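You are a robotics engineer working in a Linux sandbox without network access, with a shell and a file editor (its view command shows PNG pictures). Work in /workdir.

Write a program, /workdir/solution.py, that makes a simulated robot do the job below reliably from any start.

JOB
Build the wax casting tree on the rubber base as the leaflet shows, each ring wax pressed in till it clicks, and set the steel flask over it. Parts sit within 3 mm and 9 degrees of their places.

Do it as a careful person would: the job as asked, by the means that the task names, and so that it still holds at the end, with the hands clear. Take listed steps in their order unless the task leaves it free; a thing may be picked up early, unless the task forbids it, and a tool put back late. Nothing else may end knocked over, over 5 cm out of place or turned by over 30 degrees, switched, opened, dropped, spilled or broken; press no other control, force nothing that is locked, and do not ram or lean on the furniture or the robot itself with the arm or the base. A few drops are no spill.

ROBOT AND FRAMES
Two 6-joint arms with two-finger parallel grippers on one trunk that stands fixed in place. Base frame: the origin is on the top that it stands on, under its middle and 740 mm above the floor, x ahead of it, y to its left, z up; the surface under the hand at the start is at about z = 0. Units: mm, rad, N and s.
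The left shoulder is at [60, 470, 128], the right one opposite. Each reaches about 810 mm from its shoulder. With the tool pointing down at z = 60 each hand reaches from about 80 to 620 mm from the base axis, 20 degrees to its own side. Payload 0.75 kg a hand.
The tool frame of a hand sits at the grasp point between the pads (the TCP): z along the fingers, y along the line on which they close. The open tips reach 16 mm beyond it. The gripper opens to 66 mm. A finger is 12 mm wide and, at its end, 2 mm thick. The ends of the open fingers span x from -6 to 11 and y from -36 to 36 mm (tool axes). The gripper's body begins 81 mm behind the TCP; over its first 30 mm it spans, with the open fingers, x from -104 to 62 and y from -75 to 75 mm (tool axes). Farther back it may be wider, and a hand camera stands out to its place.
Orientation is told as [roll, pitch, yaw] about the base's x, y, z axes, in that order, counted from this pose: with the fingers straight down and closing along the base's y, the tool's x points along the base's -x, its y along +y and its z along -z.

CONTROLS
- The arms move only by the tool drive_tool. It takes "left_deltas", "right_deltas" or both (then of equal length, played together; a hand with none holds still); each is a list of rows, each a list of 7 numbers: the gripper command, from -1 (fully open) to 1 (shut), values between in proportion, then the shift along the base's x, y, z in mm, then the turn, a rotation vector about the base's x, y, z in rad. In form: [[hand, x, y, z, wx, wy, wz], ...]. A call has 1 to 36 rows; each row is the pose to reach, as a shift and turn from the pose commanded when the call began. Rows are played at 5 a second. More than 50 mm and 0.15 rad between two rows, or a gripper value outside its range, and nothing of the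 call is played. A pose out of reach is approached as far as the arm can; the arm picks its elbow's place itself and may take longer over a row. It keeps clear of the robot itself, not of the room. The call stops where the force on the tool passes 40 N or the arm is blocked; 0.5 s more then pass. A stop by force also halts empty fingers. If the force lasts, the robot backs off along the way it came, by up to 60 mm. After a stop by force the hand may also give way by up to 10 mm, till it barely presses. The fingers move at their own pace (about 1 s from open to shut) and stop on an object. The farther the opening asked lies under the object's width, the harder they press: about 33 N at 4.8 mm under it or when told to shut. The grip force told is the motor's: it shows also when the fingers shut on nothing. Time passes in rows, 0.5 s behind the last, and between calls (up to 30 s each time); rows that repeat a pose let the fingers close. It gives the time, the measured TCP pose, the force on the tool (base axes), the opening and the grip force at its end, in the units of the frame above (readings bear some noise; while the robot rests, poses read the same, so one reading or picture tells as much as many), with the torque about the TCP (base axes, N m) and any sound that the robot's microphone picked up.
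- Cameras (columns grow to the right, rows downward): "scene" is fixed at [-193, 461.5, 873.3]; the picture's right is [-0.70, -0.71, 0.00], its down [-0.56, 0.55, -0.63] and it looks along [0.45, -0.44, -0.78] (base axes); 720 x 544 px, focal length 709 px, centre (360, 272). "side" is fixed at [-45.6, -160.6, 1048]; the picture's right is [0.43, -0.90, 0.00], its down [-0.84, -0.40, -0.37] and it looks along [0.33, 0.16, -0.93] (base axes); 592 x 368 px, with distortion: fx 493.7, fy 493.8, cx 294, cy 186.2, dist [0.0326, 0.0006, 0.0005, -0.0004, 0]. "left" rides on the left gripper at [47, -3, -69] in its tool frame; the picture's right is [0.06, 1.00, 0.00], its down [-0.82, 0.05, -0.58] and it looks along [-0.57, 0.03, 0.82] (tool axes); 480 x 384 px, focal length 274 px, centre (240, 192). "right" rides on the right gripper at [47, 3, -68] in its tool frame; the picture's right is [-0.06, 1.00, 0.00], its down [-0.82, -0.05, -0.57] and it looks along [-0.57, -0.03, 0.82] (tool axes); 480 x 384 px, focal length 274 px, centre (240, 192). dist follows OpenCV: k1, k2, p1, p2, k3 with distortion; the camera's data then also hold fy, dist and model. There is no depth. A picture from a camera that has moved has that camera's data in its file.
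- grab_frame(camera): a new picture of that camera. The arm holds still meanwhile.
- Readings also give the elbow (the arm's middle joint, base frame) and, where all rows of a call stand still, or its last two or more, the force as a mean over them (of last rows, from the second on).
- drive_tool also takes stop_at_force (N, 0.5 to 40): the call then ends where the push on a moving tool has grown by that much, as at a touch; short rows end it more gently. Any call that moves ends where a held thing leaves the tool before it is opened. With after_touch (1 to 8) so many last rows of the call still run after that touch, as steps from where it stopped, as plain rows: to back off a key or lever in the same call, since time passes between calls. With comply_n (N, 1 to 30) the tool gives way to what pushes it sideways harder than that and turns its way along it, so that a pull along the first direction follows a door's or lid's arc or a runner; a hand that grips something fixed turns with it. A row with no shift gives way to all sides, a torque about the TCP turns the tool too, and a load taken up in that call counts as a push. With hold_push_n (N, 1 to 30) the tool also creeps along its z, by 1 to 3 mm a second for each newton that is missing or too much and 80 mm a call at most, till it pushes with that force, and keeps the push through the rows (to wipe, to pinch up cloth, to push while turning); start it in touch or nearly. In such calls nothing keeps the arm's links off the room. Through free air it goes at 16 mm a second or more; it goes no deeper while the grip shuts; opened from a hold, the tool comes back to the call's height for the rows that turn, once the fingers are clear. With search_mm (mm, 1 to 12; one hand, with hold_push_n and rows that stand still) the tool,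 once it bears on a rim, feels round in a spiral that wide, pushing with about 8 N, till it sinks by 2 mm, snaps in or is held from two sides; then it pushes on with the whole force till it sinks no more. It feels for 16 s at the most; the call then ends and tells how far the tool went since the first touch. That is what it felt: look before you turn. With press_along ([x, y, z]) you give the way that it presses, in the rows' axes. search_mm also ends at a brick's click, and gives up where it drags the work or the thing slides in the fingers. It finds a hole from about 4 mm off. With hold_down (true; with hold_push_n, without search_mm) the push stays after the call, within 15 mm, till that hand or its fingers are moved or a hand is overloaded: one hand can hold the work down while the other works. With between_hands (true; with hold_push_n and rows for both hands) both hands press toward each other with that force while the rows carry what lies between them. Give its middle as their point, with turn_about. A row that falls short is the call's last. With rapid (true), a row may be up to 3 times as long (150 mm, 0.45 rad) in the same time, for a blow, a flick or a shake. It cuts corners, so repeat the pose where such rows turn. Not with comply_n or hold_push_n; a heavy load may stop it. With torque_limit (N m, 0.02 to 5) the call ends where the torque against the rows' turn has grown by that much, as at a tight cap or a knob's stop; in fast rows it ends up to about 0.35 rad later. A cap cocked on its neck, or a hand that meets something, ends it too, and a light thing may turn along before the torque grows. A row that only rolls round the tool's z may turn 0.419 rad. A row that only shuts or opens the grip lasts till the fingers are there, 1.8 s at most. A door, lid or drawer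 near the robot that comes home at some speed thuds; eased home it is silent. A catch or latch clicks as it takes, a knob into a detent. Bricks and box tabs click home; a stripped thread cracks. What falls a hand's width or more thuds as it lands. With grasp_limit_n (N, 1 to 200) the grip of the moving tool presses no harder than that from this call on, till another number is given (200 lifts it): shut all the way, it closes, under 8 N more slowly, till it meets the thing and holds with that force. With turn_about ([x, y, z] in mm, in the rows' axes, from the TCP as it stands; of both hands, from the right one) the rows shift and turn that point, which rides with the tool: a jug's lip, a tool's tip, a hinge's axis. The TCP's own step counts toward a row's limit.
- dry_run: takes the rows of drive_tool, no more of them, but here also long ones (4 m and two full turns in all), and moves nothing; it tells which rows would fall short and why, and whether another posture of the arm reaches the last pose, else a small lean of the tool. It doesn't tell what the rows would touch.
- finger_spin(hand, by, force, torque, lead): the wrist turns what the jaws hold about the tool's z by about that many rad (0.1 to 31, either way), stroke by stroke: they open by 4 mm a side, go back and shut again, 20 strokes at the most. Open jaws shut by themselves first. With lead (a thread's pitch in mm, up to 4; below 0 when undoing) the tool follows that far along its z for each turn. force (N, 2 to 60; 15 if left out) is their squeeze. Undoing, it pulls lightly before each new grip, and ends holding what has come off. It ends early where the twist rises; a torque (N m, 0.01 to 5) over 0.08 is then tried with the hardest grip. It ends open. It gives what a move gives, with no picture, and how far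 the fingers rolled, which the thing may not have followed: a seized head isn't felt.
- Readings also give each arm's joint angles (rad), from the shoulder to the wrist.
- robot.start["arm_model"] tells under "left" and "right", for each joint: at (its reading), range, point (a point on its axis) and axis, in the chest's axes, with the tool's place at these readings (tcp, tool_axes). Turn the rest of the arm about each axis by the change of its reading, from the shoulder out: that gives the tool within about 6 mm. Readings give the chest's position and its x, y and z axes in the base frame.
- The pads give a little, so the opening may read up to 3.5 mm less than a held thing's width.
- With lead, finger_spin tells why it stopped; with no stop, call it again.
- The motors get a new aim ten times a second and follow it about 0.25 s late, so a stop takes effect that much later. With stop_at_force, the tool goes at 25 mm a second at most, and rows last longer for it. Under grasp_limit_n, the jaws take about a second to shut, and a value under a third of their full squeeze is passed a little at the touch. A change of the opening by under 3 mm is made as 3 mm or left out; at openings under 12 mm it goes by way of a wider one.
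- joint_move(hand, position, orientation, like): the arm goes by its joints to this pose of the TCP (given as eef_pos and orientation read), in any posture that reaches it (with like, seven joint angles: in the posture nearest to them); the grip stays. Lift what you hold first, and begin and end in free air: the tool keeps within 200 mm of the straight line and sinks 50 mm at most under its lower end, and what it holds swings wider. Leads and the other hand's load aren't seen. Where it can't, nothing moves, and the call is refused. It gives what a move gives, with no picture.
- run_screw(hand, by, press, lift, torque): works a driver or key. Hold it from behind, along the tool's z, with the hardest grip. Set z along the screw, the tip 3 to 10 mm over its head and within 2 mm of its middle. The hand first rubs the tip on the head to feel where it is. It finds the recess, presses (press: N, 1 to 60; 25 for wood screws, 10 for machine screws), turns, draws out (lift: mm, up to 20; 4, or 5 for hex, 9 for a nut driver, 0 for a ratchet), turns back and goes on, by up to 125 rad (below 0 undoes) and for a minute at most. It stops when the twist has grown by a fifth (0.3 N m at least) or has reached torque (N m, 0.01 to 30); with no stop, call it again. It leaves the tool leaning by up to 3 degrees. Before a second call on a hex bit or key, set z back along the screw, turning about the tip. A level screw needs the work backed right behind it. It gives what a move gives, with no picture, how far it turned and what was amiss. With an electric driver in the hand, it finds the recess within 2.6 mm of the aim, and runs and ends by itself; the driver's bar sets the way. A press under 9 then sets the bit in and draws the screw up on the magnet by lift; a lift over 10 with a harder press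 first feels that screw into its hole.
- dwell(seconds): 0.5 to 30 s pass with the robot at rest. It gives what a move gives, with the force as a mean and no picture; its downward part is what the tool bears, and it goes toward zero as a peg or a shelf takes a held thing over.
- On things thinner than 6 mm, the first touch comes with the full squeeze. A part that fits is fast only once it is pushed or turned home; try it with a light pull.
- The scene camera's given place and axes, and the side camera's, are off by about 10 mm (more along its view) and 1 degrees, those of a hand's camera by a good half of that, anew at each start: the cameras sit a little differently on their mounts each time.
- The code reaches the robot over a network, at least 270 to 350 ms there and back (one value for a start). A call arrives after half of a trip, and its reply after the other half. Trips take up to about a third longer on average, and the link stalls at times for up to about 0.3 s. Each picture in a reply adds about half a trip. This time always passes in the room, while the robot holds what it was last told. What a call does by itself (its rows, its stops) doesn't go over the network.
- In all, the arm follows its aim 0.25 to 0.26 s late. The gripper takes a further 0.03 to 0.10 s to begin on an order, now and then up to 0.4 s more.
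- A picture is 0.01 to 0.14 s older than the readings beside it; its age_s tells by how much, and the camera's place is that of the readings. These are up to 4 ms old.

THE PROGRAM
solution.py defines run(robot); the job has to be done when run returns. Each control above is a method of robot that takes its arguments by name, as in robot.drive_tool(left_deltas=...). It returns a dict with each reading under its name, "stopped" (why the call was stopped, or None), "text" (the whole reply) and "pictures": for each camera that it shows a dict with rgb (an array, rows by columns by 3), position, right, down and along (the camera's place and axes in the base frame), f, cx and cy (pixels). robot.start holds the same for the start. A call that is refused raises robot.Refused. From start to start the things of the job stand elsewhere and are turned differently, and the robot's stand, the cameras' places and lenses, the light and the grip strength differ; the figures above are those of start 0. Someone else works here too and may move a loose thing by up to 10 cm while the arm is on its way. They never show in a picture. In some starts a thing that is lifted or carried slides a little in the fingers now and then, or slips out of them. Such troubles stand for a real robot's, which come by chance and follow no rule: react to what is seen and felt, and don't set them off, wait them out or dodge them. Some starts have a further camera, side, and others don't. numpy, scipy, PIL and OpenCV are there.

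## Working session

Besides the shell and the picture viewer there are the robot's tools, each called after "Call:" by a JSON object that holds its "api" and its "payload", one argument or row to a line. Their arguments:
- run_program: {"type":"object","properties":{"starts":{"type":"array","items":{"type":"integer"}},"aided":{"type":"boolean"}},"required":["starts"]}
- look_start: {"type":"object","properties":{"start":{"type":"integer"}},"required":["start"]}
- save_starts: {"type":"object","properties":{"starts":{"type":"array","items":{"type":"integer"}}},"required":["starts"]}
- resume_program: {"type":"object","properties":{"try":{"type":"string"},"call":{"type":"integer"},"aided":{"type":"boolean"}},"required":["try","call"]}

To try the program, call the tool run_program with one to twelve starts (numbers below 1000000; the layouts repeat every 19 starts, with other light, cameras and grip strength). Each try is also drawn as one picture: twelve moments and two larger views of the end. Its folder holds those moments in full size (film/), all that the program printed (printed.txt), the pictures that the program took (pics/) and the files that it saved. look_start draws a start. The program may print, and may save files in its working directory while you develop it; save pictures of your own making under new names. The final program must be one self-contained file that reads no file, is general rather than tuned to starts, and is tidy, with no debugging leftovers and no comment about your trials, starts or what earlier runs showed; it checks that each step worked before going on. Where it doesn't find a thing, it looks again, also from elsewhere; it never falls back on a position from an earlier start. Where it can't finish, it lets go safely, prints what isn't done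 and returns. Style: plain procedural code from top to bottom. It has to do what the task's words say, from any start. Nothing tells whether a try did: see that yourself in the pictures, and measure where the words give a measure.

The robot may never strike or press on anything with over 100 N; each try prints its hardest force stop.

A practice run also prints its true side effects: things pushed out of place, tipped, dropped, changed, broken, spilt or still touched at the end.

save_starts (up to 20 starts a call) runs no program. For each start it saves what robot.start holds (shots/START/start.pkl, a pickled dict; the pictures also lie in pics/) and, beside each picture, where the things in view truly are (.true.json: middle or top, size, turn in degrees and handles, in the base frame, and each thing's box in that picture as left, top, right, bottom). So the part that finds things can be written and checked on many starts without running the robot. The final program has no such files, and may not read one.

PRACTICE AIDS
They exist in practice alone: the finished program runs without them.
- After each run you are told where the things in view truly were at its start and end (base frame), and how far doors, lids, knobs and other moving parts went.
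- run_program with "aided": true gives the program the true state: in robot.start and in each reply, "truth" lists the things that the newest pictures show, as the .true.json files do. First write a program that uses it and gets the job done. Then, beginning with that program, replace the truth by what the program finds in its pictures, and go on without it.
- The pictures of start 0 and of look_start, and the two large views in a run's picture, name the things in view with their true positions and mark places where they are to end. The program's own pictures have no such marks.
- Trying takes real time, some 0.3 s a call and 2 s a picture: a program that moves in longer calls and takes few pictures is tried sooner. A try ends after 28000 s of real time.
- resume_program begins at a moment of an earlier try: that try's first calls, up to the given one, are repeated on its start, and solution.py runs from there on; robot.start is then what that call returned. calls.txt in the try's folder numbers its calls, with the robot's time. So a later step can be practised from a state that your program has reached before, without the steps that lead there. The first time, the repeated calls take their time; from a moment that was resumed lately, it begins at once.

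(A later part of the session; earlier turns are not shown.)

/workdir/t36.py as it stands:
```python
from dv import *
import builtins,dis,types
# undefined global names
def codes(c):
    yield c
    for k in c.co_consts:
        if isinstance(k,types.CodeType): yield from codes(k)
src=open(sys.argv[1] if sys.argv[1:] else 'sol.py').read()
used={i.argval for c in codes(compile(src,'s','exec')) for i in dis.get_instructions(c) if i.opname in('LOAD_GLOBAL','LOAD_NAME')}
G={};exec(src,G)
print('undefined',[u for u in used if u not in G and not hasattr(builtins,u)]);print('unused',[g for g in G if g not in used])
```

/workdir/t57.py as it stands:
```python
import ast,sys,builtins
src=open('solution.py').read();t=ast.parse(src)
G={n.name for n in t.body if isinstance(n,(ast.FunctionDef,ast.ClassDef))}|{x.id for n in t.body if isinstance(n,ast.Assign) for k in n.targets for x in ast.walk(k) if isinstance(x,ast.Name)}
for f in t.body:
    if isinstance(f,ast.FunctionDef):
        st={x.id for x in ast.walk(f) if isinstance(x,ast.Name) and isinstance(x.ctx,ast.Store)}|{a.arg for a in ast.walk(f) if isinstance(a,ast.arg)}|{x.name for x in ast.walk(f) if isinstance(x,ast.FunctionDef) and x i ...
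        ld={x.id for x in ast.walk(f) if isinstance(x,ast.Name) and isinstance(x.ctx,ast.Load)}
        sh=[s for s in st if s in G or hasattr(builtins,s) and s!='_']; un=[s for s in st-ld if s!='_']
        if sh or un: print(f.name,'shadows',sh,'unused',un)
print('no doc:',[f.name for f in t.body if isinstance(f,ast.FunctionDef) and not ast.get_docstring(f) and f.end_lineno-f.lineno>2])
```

```bash
cd /workdir && cat build.py && python3 build.py && ./py t36.py solution.py; python3 t57.py; awk 'length>120' solution.py; diff final_056.py solution.py
```

```text
import sys,glob,re
s=''.join(open(f).read() for f in sorted(glob.glob('/workdir/src/p*.py'))).rstrip()+'\n'
open('/workdir/sol.py','w').write(s)
if not sys.argv[1:]:
    s=''.join(l for l in s.splitlines(True) if not re.match(r'\s*(if [^:]*: )?(log|checkpoint)\(',l))
for extra in sys.argv[1:]: s+='\n\n'+open(f'/workdir/src/{extra}.py').read()
open('/workdir/solution.py','w').write(s)
undefined []
unused ['__builtins__', '__doc__', 'run']
no doc: ['pose', 'take_readings', 'view_pose']
1359a1360
>         mark_astray(things[0])  # a new look may show it otherwise
1460a1462,1468
> def follow_turn(thing, play):
>     """A runner that stands turned by more than its play tells that the round base has been turned."""
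>     yaw = yaw_of(thing.T)
>     if thing.kind == 'runner' and thing.owner is world.base and abs(yaw) > play:
>         world.base.T, thing.T = world.base.T @ turn(z=yaw), turn(z=-yaw) @ thing.T
> 
> 
1491a1500,1501
>     if result.score > .75:
>         follow_turn(thing, .15)
1572a1583
>     thing.T = shift(z=-cloud_of([thing])[:, 2].min(initial=0)) @ thing.T  # nothing lies lower than the table
2136c2147,2150
<         top = ring_tops(arm, rings, 25)
---
>         steer(arm, shift(z=9) @ ring_tops(arm, rings, 25) @ G)
>         top = ring_tops(arm, rings)
>         if attempt > 1:
>             follow_turn(rings[0].owner, .06)
2141,2142d2154
<     steer(arm, shift(z=9) @ top @ G)
<     top = ring_tops(arm, rings)
```

```bash
cd /workdir && cp solution.py final_062.py && rm -rf src_062 && cp -r src src_062
```

```text
(no output)
```

Call:
{"api": "run_program", "payload": {
  "starts": [215,216,217,218,219,220,221,222,223,224]
}}

```text
start 215: the program ran to its end; ended at 1443 s after 717 calls; force stops 0; side effects: none; picture: runs/062_start215/film.png
truly, at the start (base frame, mm): rubber sprue base middle [291.0, -3.0, 11.0], turned 3.0 degrees; red sprue rod middle [360.0, 120.0, 42.0], turned -90.0 degrees; orange wax runner middle [440.0, 200.0, 6.0], turned 83.0 degrees; red wax spacer middle [484.0, 13.0, 17.0], turned 120.0 degrees; yellow wax runner middle [361.0, 377.0, 6.0], turned 97.0 degrees; steel casting flask middle [382.0, -181.0, 60.0], turned 16.0 degrees; blue ring wax middle [270.0, 310.0, 25.0], turned 0.0 degrees; blue ring wax middle [270.0, 270.0, 25.0], turned 0.0 degrees; blue ring wax middle [270.0, 230.0, 25.0], turned 0.0 degrees; blue ring wax middle [270.0, 190.0, 25.0], turned 0.0 degrees; green ring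 wax middle [344.0, -297.0, 4.0], turned -146.0 degrees; green ring wax middle [134.0, -140.0, 4.0], turned 101.0 degrees; green ring wax middle [239.0, -418.0, 4.0], turned -171.0 degrees; purple ring wax middle [173.0, -282.0, 5.0], turned 33.0 degrees; casting leaflet middle [623.0, 72.0, 133.0], turned -89.0 degrees
truly, at the end (base frame, mm): rubber sprue base middle [291.0, -4.0, 11.0], turned 3.0 degrees; red sprue rod middle [292.0, -4.0, 44.0], turned -87.0 degrees; orange wax runner middle [291.0, -4.0, 28.0], turned -88.0 degrees; red wax spacer middle [292.0, -4.0, 51.0], turned 149.0 degrees; yellow wax runner middle [292.0, -4.0, 74.0], turned 3.0 degrees; steel casting flask middle [291.0, -5.0, 66.0], turned 110.0 degrees; blue ring wax middle [264.0, -5.0, 43.0], turned 95.0 degrees; blue ring wax middle [319.0, -3.0, 43.0], turned -85.0 degrees; blue ring wax middle [290.0, 24.0, 43.0], turned -87.0 degrees; blue ring wax middle [293.0, -31.0, 43.0], turned -89.0 degrees; green ring wax middle [265.0, -6.0, 89.0], turned 96.0 degrees; green ring wax middle [294.0, -31.0, 89.0], turned 94.0 degrees; green ring wax middle [291.0, 24.0, 89.0], turned 95.0 degrees; green ring wax middle [320.0, -2.0, 89.0], turned 95.0 degrees; purple ring wax middle [292.0, -4.0, 93.0], turned 94.0 degrees
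Setback: the blue ring cannot be mounted the way that it is held.
The tree stands in its flask.

start 216: the program ran to its end; ended at 1299 s after 635 calls; force stops 0; side effects: none; picture: runs/062_start216/film.png
truly, at the start (base frame, mm): rubber sprue base middle [288.0, 36.0, 11.0], turned 93.0 degrees; red sprue rod middle [360.0, 120.0, 42.0], turned -90.0 degrees; orange wax runner middle [346.0, 263.0, 6.0], turned -83.0 degrees; red wax spacer middle [364.0, -229.0, 17.0], turned 88.0 degrees; yellow wax runner middle [344.0, 358.0, 6.0], turned 106.0 degrees; steel casting flask middle [417.0, -138.0, 60.0], turned -56.0 degrees; blue ring wax middle [270.0, 310.0, 25.0], turned 0.0 degrees; blue ring wax middle [270.0, 270.0, 25.0], turned 0.0 degrees; blue ring wax middle [270.0, 230.0, 25.0], turned 0.0 degrees; blue ring wax middle [270.0, 190.0, 25.0], turned 0.0 degrees; green ring wax middle [411.0, -358.0, 4.0], turned -42.0 degrees; green ring wax middle [188.0, -21.0, 4.0], turned -5.0 degrees; green ring wax middle [437.0, -290.0, 4.0], turned -4.0 degrees; green ring wax middle [243.0, -420.0, 4.0], turned 19.0 degrees; purple ring wax middle [309.0, -141.0, 5.0], turned -160.0 degrees; casting leaflet middle [601.0, -12.0, 133.0], turned -89.0 degrees
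truly, at the end (base frame, mm): rubber sprue base middle [288.0, 35.0, 11.0], turned 93.0 degrees; red sprue rod middle [288.0, 34.0, 44.0], turned -87.0 degrees; orange wax runner middle [288.0, 34.0, 28.0], turned 93.0 degrees; red wax spacer middle [288.0, 34.0, 51.0], turned -54.0 degrees; yellow wax runner middle [288.0, 34.0, 74.0], turned -178.0 degrees; steel casting flask middle [289.0, 34.0, 66.0], turned -50.0 degrees; blue ring wax middle [316.0, 36.0, 43.0], turned -85.0 degrees; blue ring wax middle [261.0, 33.0, 43.0], turned 91.0 degrees; blue ring wax middle [289.0, 7.0, 43.0], turned 94.0 degrees; blue ring wax middle [287.0, 62.0, 43.0], turned -90.0 degrees; green ring wax middle [289.0, 6.0, 89.0], turned 90.0 degrees; green ring wax middle [261.0, 33.0, 89.0], turned 93.0 degrees; green ring wax middle [316.0, 35.0, 89.0], turned 91.0 degrees; green ring wax middle [287.0, 61.0, 89.0], turned 94.0 degrees; purple ring wax middle [288.0, 34.0, 93.0], turned -86.0 degrees
Setback: the yellow runner does not show where it was.
The tree stands in its flask.

start 217: the program ran to its end; ended at 1789 s after 911 calls; force stops 0; side effects: none; picture: runs/062_start217/film.png
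truly, at the start (base frame, mm): rubber sprue base middle [144.0, -42.0, 11.0], turned 70.0 degrees; red sprue rod middle [260.0, 120.0, 42.0], turned -90.0 degrees; orange wax runner middle [118.0, 102.0, 6.0], turned 103.0 degrees; red wax spacer middle [237.0, -233.0, 17.0], turned 73.0 degrees; yellow wax runner middle [458.0, 329.0, 6.0], turned 65.0 degrees; steel casting flask middle [284.0, -135.0, 60.0], turned -71.0 degrees; blue ring wax middle [170.0, 310.0, 25.0], turned 0.0 degrees; blue ring wax middle [170.0, 270.0, 25.0], turned 0.0 degrees; blue ring wax middle [170.0, 230.0, 25.0], turned 0.0 degrees; blue ring wax middle [170.0, 190.0, 25.0], turned 0.0 degrees; green ring wax middle [43.0, -216.0, 4.0], turned -161.0 degrees; green ring wax middle [264.0, -6.0, 4.0], turned 29.0 degrees; green ring wax middle [228.0, 73.0, 4.0], turned 108.0 degrees; green ring wax middle [244.0, -341.0, 4.0], turned 14.0 degrees; purple ring wax middle [278.0, 160.0, 5.0], turned 102.0 degrees; casting leaflet middle [481.0, -91.0, 133.0], turned -90.0 degrees
truly, at the end (base frame, mm): rubber sprue base middle [146.0, -43.0, 11.0], turned 70.0 degrees; red sprue rod middle [146.0, -43.0, 44.0], turned -110.0 degrees; orange wax runner middle [146.0, -42.0, 28.0], turned 70.0 degrees; red wax spacer middle [146.0, -42.0, 51.0], turned 76.0 degrees; yellow wax runner middle [146.0, -43.0, 74.0], turned -110.0 degrees; steel casting flask middle [146.0, -42.0, 66.0], turned 2.0 degrees; blue ring wax middle [155.0, -17.0, 43.0], turned 162.0 degrees; blue ring wax middle [120.0, -33.0, 43.0], turned 156.0 degrees; blue ring wax middle [172.0, -52.0, 43.0], turned -21.0 degrees; blue ring wax middle [136.0, -68.0, 43.0], turned -20.0 degrees; green ring wax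 middle [120.0, -33.0, 89.0], turned -20.0 degrees; green ring wax middle [155.0, -17.0, 89.0], turned -20.0 degrees; green ring wax middle [137.0, -68.0, 89.0], turned -20.0 degrees; green ring wax middle [172.0, -52.0, 89.0], turned -18.0 degrees; purple ring wax middle [146.0, -43.0, 93.0], turned 162.0 degrees; casting leaflet middle [481.0, -91.0, 133.0], turned -90.0 degrees
Setback: the green ring does not show where it was.
The tree stands in its flask.

start 218: the program ran to its end; ended at 1433 s after 704 calls; force stops 0; side effects: none; picture: runs/062_start218/film.png
truly, at the start (base frame, mm): rubber sprue base middle [213.0, 15.0, 11.0], turned -101.0 degrees; red sprue rod middle [360.0, 120.0, 42.0], turned -90.0 degrees; orange wax runner middle [429.0, 319.0, 6.0], turned -30.0 degrees; red wax spacer middle [371.0, -36.0, 17.0], turned 87.0 degrees; yellow wax runner middle [173.0, 368.0, 6.0], turned -79.0 degrees; steel casting flask middle [331.0, -206.0, 60.0], turned -77.0 degrees; blue ring wax middle [270.0, 310.0, 25.0], turned 0.0 degrees; blue ring wax middle [270.0, 270.0, 25.0], turned 0.0 degrees; blue ring wax middle [270.0, 230.0, 25.0], turned 0.0 degrees; blue ring wax middle [270.0, 190.0, 25.0], turned 0.0 degrees; green ring wax middle [265.0, -83.0, 4.0], turned -62.0 degrees; green ring wax middle [207.0, -271.0, 4.0], turned 158.0 degrees; green ring wax middle [311.0, -411.0, 4.0], turned -66.0 degrees; green ring wax middle [102.0, -323.0, 4.0], turned 106.0 degrees; purple ring wax middle [402.0, -309.0, 5.0], turned 169.0 degrees; casting leaflet middle [608.0, -51.0, 133.0], turned -95.0 degrees
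truly, at the end (base frame, mm): rubber sprue base middle [213.0, 15.0, 11.0], turned -101.0 degrees; red sprue rod middle [213.0, 15.0, 44.0], turned 79.0 degrees; orange wax runner middle [213.0, 15.0, 28.0], turned -12.0 degrees; red wax spacer middle [213.0, 15.0, 51.0], turned 167.0 degrees; yellow wax runner middle [214.0, 15.0, 74.0], turned -11.0 degrees; steel casting flask middle [213.0, 15.0, 66.0], turned -59.0 degrees; blue ring wax middle [186.0, 21.0, 43.0], turned 80.0 degrees; blue ring wax middle [240.0, 10.0, 43.0], turned -98.0 degrees; blue ring wax middle [208.0, -12.0, 43.0], turned 80.0 degrees; blue ring wax middle [219.0, 42.0, 43.0], turned -105.0 degrees; green ring wax middle [187.0, 20.0, 89.0], turned -102.0 degrees; green ring wax middle [241.0, 10.0, 89.0], turned -106.0 degrees; green ring wax middle [208.0, -12.0, 89.0], turned -103.0 degrees; green ring wax middle [219.0, 42.0, 89.0], turned -103.0 degrees; purple ring wax middle [213.0, 15.0, 93.0], turned 78.0 degrees
Setback: the red spacer does not show where it was.
The tree stands in its flask.

start 219: the program ran to its end; ended at 1363 s after 726 calls; force stops 0; side effects: none; picture: runs/062_start219/film.png
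truly, at the start (base frame, mm): rubber sprue base middle [260.0, 67.0, 11.0], turned 78.0 degrees; red sprue rod middle [360.0, 120.0, 42.0], turned -90.0 degrees; orange wax runner middle [392.0, 13.0, 6.0], turned 100.0 degrees; red wax spacer middle [271.0, -460.0, 17.0], turned -15.0 degrees; yellow wax runner middle [405.0, 218.0, 6.0], turned 20.0 degrees; steel casting flask middle [377.0, -188.0, 60.0], turned -143.0 degrees; blue ring wax middle [270.0, 310.0, 25.0], turned 0.0 degrees; blue ring wax middle [270.0, 270.0, 25.0], turned 0.0 degrees; blue ring wax middle [270.0, 230.0, 25.0], turned 0.0 degrees; blue ring wax middle [270.0, 190.0, 25.0], turned 0.0 degrees; green ring wax middle [232.0, -75.0, 4.0], turned 132.0 degrees; green ring wax middle [161.0, -271.0, 4.0], turned -105.0 degrees; green ring wax middle [442.0, -313.0, 4.0], turned 132.0 degrees; green ring wax middle [171.0, -132.0, 4.0], turned 123.0 degrees; purple ring wax middle [393.0, -79.0, 5.0], turned 127.0 degrees; casting leaflet middle [576.0, 82.0, 133.0], turned -91.0 degrees
truly, at the end (base frame, mm): rubber sprue base middle [261.0, 66.0, 11.0], turned 78.0 degrees; red sprue rod middle [261.0, 67.0, 44.0], turned -103.0 degrees; orange wax runner middle [261.0, 66.0, 28.0], turned 77.0 degrees; red wax spacer middle [261.0, 66.0, 51.0], turned -91.0 degrees; yellow wax runner middle [261.0, 66.0, 74.0], turned 166.0 degrees; steel casting flask middle [261.0, 67.0, 66.0], turned -147.0 degrees; blue ring wax middle [288.0, 60.0, 43.0], turned -106.0 degrees; blue ring wax middle [234.0, 73.0, 43.0], turned 76.0 degrees; blue ring wax middle [267.0, 93.0, 43.0], turned -102.0 degrees; blue ring wax middle [255.0, 40.0, 43.0], turned 78.0 degrees; green ring wax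 middle [268.0, 93.0, 89.0], turned 78.0 degrees; green ring wax middle [288.0, 60.0, 89.0], turned 80.0 degrees; green ring wax middle [234.0, 73.0, 89.0], turned 78.0 degrees; green ring wax middle [255.0, 40.0, 89.0], turned 78.0 degrees; purple ring wax middle [261.0, 67.0, 93.0], turned 79.0 degrees
Setback: the yellow runner does not show where it was.
Setback: the green ring does not show where it was.
The tree stands in its flask.

start 220: the program ran to its end; ended at 1599 s after 786 calls; force stops 0; side effects: none; picture: runs/062_start220/film.png
truly, at the start (base frame, mm): rubber sprue base middle [307.0, 3.0, 11.0], turned -108.0 degrees; red sprue rod middle [260.0, 120.0, 42.0], turned -90.0 degrees; orange wax runner middle [350.0, 119.0, 6.0], turned 89.0 degrees; red wax spacer middle [314.0, -196.0, 17.0], turned 164.0 degrees; yellow wax runner middle [240.0, 248.0, 6.0], turned -25.0 degrees; steel casting flask middle [73.0, -257.0, 60.0], turned 34.0 degrees; blue ring wax middle [170.0, 310.0, 25.0], turned 0.0 degrees; blue ring wax middle [170.0, 270.0, 25.0], turned 0.0 degrees; blue ring wax middle [170.0, 230.0, 25.0], turned 0.0 degrees; blue ring wax middle [170.0, 190.0, 25.0], turned 0.0 degrees; green ring wax middle [260.0, -269.0, 4.0], turned -165.0 degrees; green ring wax middle [209.0, -261.0, 4.0], turned 151.0 degrees; green ring wax middle [122.0, 27.0, 4.0], turned 128.0 degrees; green ring wax middle [204.0, 7.0, 4.0], turned 64.0 degrees; casting leaflet middle [511.0, -56.0, 133.0], turned -87.0 degrees
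truly, at the end (base frame, mm): rubber sprue base middle [307.0, 4.0, 11.0], turned -107.0 degrees; red sprue rod middle [307.0, 3.0, 44.0], turned 163.0 degrees; orange wax runner middle [307.0, 3.0, 28.0], turned -108.0 degrees; red wax spacer middle [307.0, 3.0, 51.0], turned 172.0 degrees; yellow wax runner middle [307.0, 2.0, 74.0], turned 164.0 degrees; steel casting flask middle [306.0, 4.0, 66.0], turned -132.0 degrees; blue ring wax middle [280.0, 12.0, 43.0], turned -110.0 degrees; blue ring wax middle [315.0, 29.0, 43.0], turned 72.0 degrees; blue ring wax middle [298.0, -23.0, 43.0], turned -108.0 degrees; blue ring wax middle [333.0, -5.0, 43.0], turned -106.0 degrees; green ring wax middle [299.0, -24.0, 89.0], turned 72.0 degrees; green ring wax middle [280.0, 10.0, 89.0], turned 72.0 degrees; green ring wax middle [333.0, -5.0, 89.0], turned 74.0 degrees; green ring wax middle [314.0, 29.0, 89.0], turned 73.0 degrees; purple ring wax middle [306.0, 3.0, 93.0], turned 72.0 degrees
The tree stands in its flask.

start 221: the program ran to its end; ended at 1530 s after 761 calls; force stops 0; side effects: none; picture: runs/062_start221/film.png
truly, at the start (base frame, mm): rubber sprue base middle [316.0, -34.0, 11.0], turned 159.0 degrees; red sprue rod middle [360.0, 120.0, 42.0], turned -90.0 degrees; orange wax runner middle [202.0, 185.0, 6.0], turned -84.0 degrees; red wax spacer middle [209.0, -114.0, 17.0], turned -157.0 degrees; yellow wax runner middle [444.0, 362.0, 6.0], turned 11.0 degrees; steel casting flask middle [382.0, -316.0, 60.0], turned -3.0 degrees; blue ring wax middle [270.0, 310.0, 25.0], turned 0.0 degrees; blue ring wax middle [270.0, 270.0, 25.0], turned 0.0 degrees; blue ring wax middle [270.0, 230.0, 25.0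], turned 0.0 degrees; blue ring wax middle [270.0, 190.0, 25.0], turned 0.0 degrees; green ring wax middle [373.0, -140.0, 4.0], turned -7.0 degrees; green ring wax middle [325.0, 70.0, 4.0], turned 57.0 degrees; green ring wax middle [309.0, -412.0, 4.0], turned -65.0 degrees; green ring wax middle [165.0, -238.0, 4.0], turned 99.0 degrees; purple ring wax middle [237.0, -419.0, 5.0], turned -44.0 degrees; casting leaflet middle [537.0, 38.0, 133.0], turned -89.0 degrees
truly, at the end (base frame, mm): rubber sprue base middle [315.0, -33.0, 11.0], turned 159.0 degrees; red sprue rod middle [315.0, -33.0, 44.0], turned 69.0 degrees; orange wax runner middle [316.0, -33.0, 28.0], turned 159.0 degrees; red wax spacer middle [316.0, -33.0, 51.0], turned 32.0 degrees; yellow wax runner middle [316.0, -33.0, 74.0], turned 68.0 degrees; steel casting flask middle [315.0, -33.0, 66.0], turned 6.0 degrees; blue ring wax middle [290.0, -23.0, 43.0], turned -108.0 degrees; blue ring wax middle [306.0, -59.0, 43.0], turned 69.0 degrees; blue ring wax middle [326.0, -8.0, 43.0], turned -112.0 degrees; blue ring wax middle [341.0, -43.0, 43.0], turned -112.0 degrees; green ring wax middle [305.0, -59.0, 89.0], turned 66.0 degrees; green ring wax middle [326.0, -8.0, 89.0], turned 68.0 degrees; green ring wax middle [290.0, -23.0, 89.0], turned 69.0 degrees; green ring wax middle [341.0, -43.0, 89.0], turned 67.0 degrees; purple ring wax middle [315.0, -33.0, 93.0], turned 69.0 degrees
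Setback: a blue ring did not click.
The tree stands in its flask.

start 222: the program ran to its end; ended at 1362 s after 688 calls; force stops 0; side effects: none; picture: runs/062_start222/film.png
truly, at the start (base frame, mm): rubber sprue base middle [242.0, 31.0, 11.0], turned -56.0 degrees; red sprue rod middle [360.0, 120.0, 42.0], turned -90.0 degrees; orange wax runner middle [384.0, -35.0, 6.0], turned -78.0 degrees; red wax spacer middle [300.0, -204.0, 17.0], turned -32.0 degrees; yellow wax runner middle [308.0, 419.0, 6.0], turned 75.0 degrees; steel casting flask middle [223.0, -437.0, 60.0], turned 34.0 degrees; blue ring wax middle [270.0, 310.0, 25.0], turned 0.0 degrees; blue ring wax middle [270.0, 270.0, 25.0], turned 0.0 degrees; blue ring wax middle [270.0, 230.0, 25.0], turned 0.0 degrees; blue ring wax middle [270.0, 190.0, 25.0], turned 0.0 degrees; green ring wax middle [354.0, -223.0, 4.0], turned -59.0 degrees; green ring wax middle [133.0, -82.0, 4.0], turned -122.0 degrees; green ring wax middle [460.0, -226.0, 4.0], turned 109.0 degrees; green ring wax middle [441.0, -141.0, 4.0], turned -21.0 degrees; purple ring wax middle [217.0, -228.0, 5.0], turned -28.0 degrees; casting leaflet middle [605.0, -30.0, 133.0], turned -89.0 degrees
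truly, at the end (base frame, mm): rubber sprue base middle [243.0, 32.0, 11.0], turned -56.0 degrees; red sprue rod middle [243.0, 31.0, 44.0], turned -57.0 degrees; orange wax runner middle [243.0, 31.0, 28.0], turned 124.0 degrees; red wax spacer middle [243.0, 32.0, 51.0], turned -174.0 degrees; yellow wax runner middle [243.0, 31.0, 74.0], turned 34.0 degrees; steel casting flask middle [243.0, 32.0, 66.0], turned -79.0 degrees; blue ring wax middle [228.0, 54.0, 43.0], turned 31.0 degrees; blue ring wax middle [258.0, 9.0, 43.0], turned -147.0 degrees; blue ring wax middle [220.0, 16.0, 43.0], turned 35.0 degrees; blue ring wax middle [266.0, 47.0, 43.0], turned -148.0 degrees; green ring wax middle [258.0, 8.0, 89.0], turned -147.0 degrees; green ring wax middle [266.0, 46.0, 89.0], turned -145.0 degrees; green ring wax middle [220.0, 16.0, 89.0], turned -148.0 degrees; green ring wax middle [228.0, 54.0, 89.0], turned -148.0 degrees; purple ring wax middle [243.0, 31.0, 93.0], turned -148.0 degrees
Setback: the green ring does not show where it was.
The tree stands in its flask.

start 223: the program ran to its end; ended at 1918 s after 917 calls; force stops 0; side effects: none; picture: runs/062_start223/film.png
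truly, at the start (base frame, mm): rubber sprue base middle [339.0, -172.0, 11.0], turned -32.0 degrees; red sprue rod middle [360.0, 120.0, 42.0], turned -90.0 degrees; orange wax runner middle [416.0, 253.0, 6.0], turned 62.0 degrees; red wax spacer middle [199.0, -89.0, 17.0], turned -25.0 degrees; yellow wax runner middle [305.0, 451.0, 6.0], turned 140.0 degrees; steel casting flask middle [408.0, -383.0, 60.0], turned -165.0 degrees; blue ring wax middle [270.0, 310.0, 25.0], turned 0.0 degrees; blue ring wax middle [270.0, 270.0, 25.0], turned 0.0 degrees; blue ring wax middle [270.0, 230.0, 25.0], turned 0.0 degrees; blue ring wax middle [270.0, 190.0, 25.0], turned 0.0 degrees; green ring wax middle [183.0, -367.0, 4.0], turned -101.0 degrees; green ring wax middle [91.0, -21.0, 4.0], turned -172.0 degrees; green ring wax middle [274.0, -27.0, 4.0], turned 114.0 degrees; green ring wax middle [168.0, -261.0, 4.0], turned 111.0 degrees; purple ring wax middle [438.0, 70.0, 5.0], turned 133.0 degrees; casting leaflet middle [601.0, 21.0, 133.0], turned -94.0 degrees
truly, at the end (base frame, mm): rubber sprue base middle [339.0, -172.0, 11.0], turned -32.0 degrees; orange wax runner middle [339.0, -172.0, 28.0], turned 59.0 degrees; red wax spacer middle [339.0, -171.0, 51.0], turned -179.0 degrees; yellow wax runner middle [339.0, -171.0, 74.0], turned -122.0 degrees; steel casting flask middle [338.0, -171.0, 66.0], turned -106.0 degrees; blue ring wax middle [353.0, -148.0, 43.0], turned 58.0 degrees; blue ring wax middle [315.0, -157.0, 43.0], turned 60.0 degrees; green ring wax middle [316.0, -157.0, 89.0], turned 56.0 degrees; green ring wax middle [353.0, -148.0, 89.0], turned 58.0 degrees; green ring wax middle [325.0, -195.0, 89.0], turned 57.0 degrees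; green ring wax middle [362.0, -186.0, 89.0], turned 57.0 degrees; purple ring wax middle [339.0, -171.0, 93.0], turned 59.0 degrees
Setback: the orange runner does not show where it was.
The tree stands in its flask.

start 224: the program ran to its end; ended at 1456 s after 739 calls; force stops 0; side effects: none; picture: runs/062_start224/film.png
truly, at the start (base frame, mm): rubber sprue base middle [322.0, -74.0, 11.0], turned 94.0 degrees; red sprue rod middle [360.0, 120.0, 42.0], turned -90.0 degrees; orange wax runner middle [113.0, 195.0, 6.0], turned 62.0 degrees; red wax spacer middle [221.0, -425.0, 17.0], turned -93.0 degrees; yellow wax runner middle [177.0, -13.0, 6.0], turned 32.0 degrees; steel casting flask middle [184.0, -309.0, 60.0], turned 106.0 degrees; blue ring wax middle [270.0, 310.0, 25.0], turned 0.0 degrees; blue ring wax middle [270.0, 270.0, 25.0], turned 0.0 degrees; blue ring wax middle [270.0, 230.0, 25.0], turned 0.0 degrees; blue ring wax middle [270.0, 190.0, 25.0], turned 0.0 degrees; green ring wax middle [327.0, -293.0, 4.0], turned 28.0 degrees; green ring wax middle [330.0, -191.0, 4.0], turned 120.0 degrees; green ring wax middle [135.0, -127.0, 4.0], turned -63.0 degrees; green ring wax middle [454.0, -274.0, 4.0], turned 129.0 degrees; purple ring wax middle [449.0, -21.0, 5.0], turned 123.0 degrees; casting leaflet middle [612.0, -2.0, 133.0], turned -94.0 degrees
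truly, at the end (base frame, mm): rubber sprue base middle [323.0, -73.0, 11.0], turned 94.0 degrees; red sprue rod middle [323.0, -73.0, 44.0], turned -178.0 degrees; orange wax runner middle [323.0, -73.0, 28.0], turned -88.0 degrees; red wax spacer middle [323.0, -74.0, 51.0], turned -159.0 degrees; yellow wax runner middle [324.0, -73.0, 74.0], turned 2.0 degrees; steel casting flask middle [322.0, -73.0, 66.0], turned -41.0 degrees; blue ring wax middle [296.0, -74.0, 43.0], turned 92.0 degrees; blue ring wax middle [324.0, -101.0, 43.0], turned 93.0 degrees; blue ring wax middle [322.0, -46.0, 43.0], turned -88.0 degrees; blue ring wax middle [351.0, -72.0, 43.0], turned -89.0 degrees; green ring wax middle [325.0, -101.0, 89.0], turned 90.0 degrees; green ring wax middle [296.0, -74.0, 89.0], turned 91.0 degrees; green ring wax middle [351.0, -72.0, 89.0], turned 91.0 degrees; green ring wax middle [323.0, -46.0, 89.0], turned 90.0 degrees; purple ring wax middle [324.0, -73.0, 93.0], turned -88.0 degrees
The tree stands in its flask.
```

```bash
cd /workdir && cmp solution.py final_062.py && ls runs/062_start223 && ls runs/062_start223/pics | tail -8 && ls runs/062_start223/pics | wc -l && cat last.py && cat sheet.py
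```

```text
calls.txt
film
film.png
pics
printed.txt
solution.py
964_right.json
964_right.png
966_right.json
966_right.png
973_right.json
973_right.png
977_right.json
977_right.png
548
import sys,glob,cv2,numpy as np
fs=sorted(glob.glob(f'runs/{sys.argv[1]}/pics/*.png'),key=lambda f:int(f.split('/')[-1].split('_')[0]))
idx=[int(a) for a in sys.argv[2:]]
ims=[cv2.imread(fs[i]) for i in idx]
cv2.imwrite('pics/m.png',np.hstack(ims));print([fs[i] for i in idx])
import sys,glob,cv2,numpy as np
fs=sorted(glob.glob(f'runs/{sys.argv[1]}/pics/*.png'),key=lambda f:int(f.split('/')[-1].split('_')[0]))
a,b=int(sys.argv[2]),int(sys.argv[3]);w=int(sys.argv[4]) if len(sys.argv)>4 else 160;n=1600//w
ims=[]
for i in range(a,min(b,len(fs))):
    im=cv2.resize(cv2.imread(fs[i])[:288,60:420],(w,w*4//5),interpolation=cv2.INTER_AREA);cv2.putText(im,str(i),(2,w*4//5-4),0,.45,(0,255,255),1);ims.append(im)
ims+=[ims[0]*0]*(-len(ims)%n)
cv2.imwrite('pics/m.png',np.vstack([np.hstack(ims[k:k+n]) for k in range(0,len(ims),n)]));print(len(fs))
```

View /workdir/runs/062_start223/film.png

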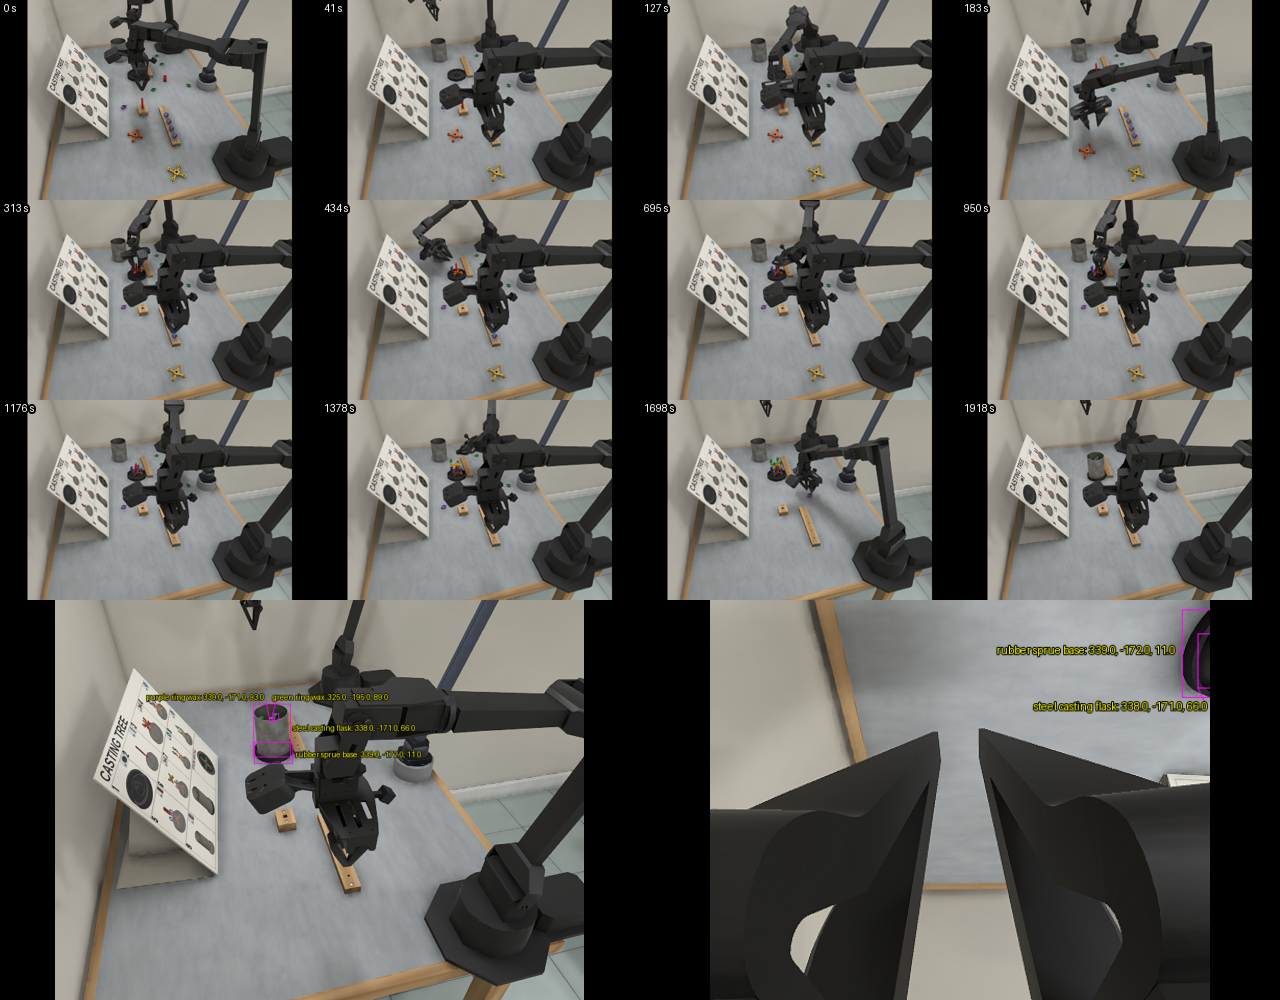

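```bash
cd /workdir && ./py sheet.py 062_start223 244 274 260
```

```text
274
```

View /workdir/pics/m.png

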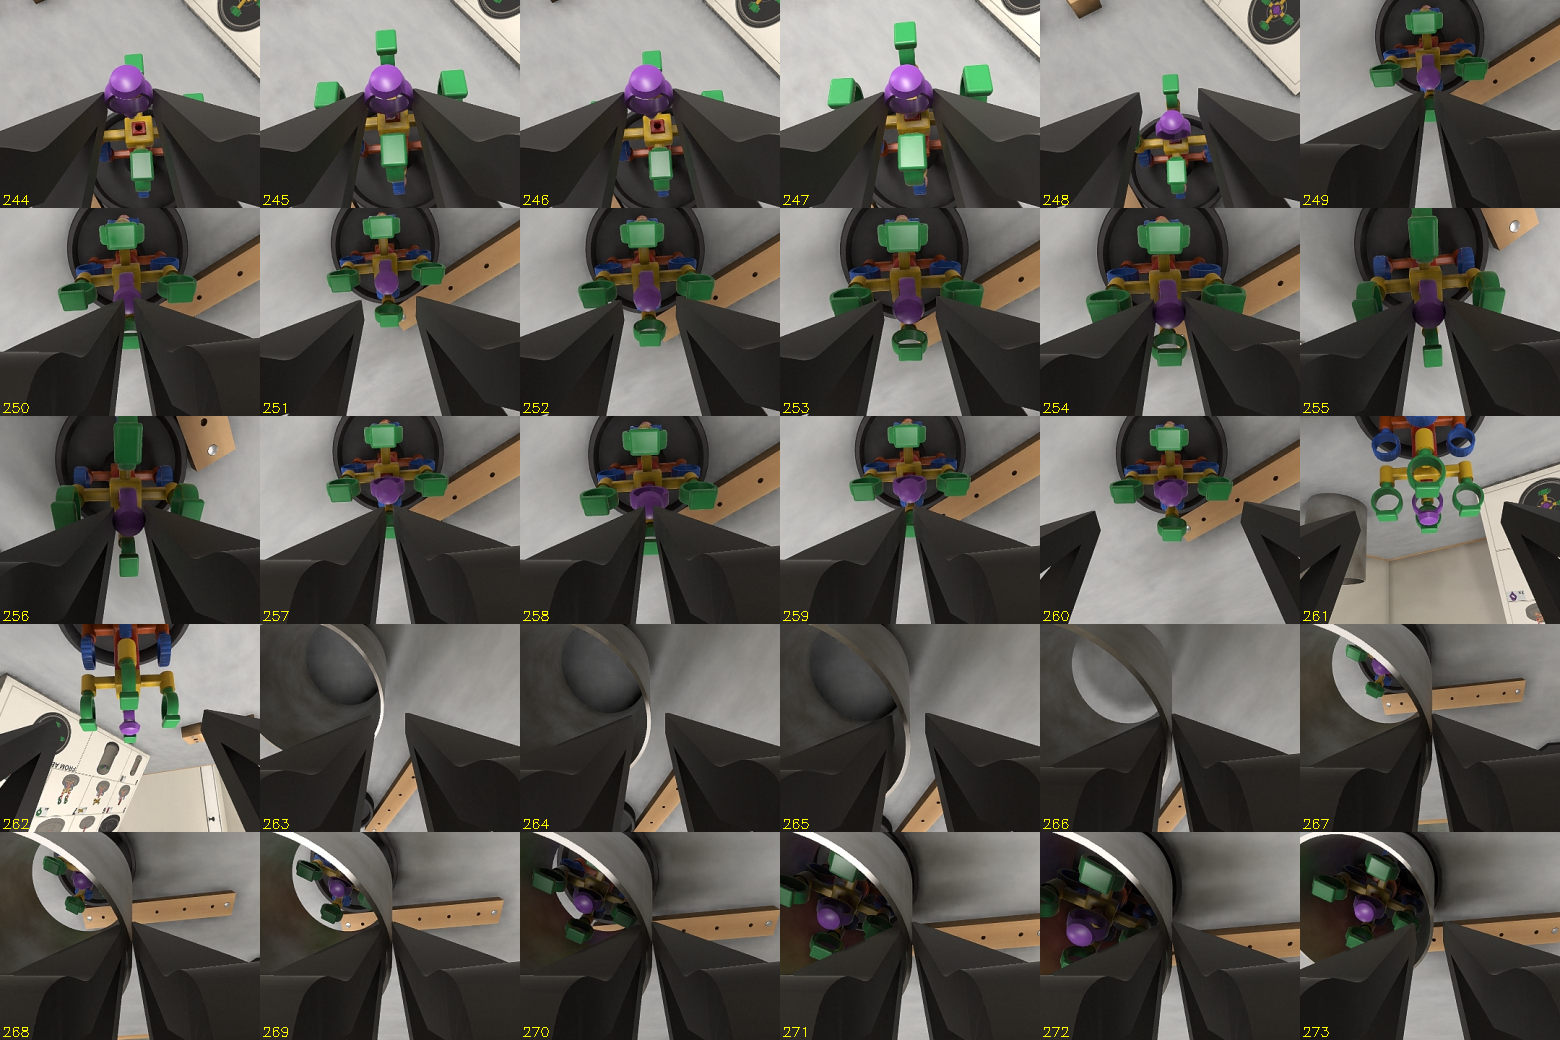

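```bash
cd /workdir && cat > t70.py <<'E'
import sys,glob,cv2,numpy as np
fs=sorted(glob.glob(f'runs/{sys.argv[1]}/pics/*.png'),key=lambda f:int(f.split('/')[-1].split('_')[0]))
ims=[cv2.resize(cv2.imread(fs[int(i)])[:220,130:350],None,fx=2.4,fy=2.4,interpolation=cv2.INTER_CUBIC) for i in sys.argv[2:]]
cv2.imwrite('pics/m.png',np.hstack(ims))
E
./py t70.py 062_start223 260 261 262
```

```text
(no output)
```

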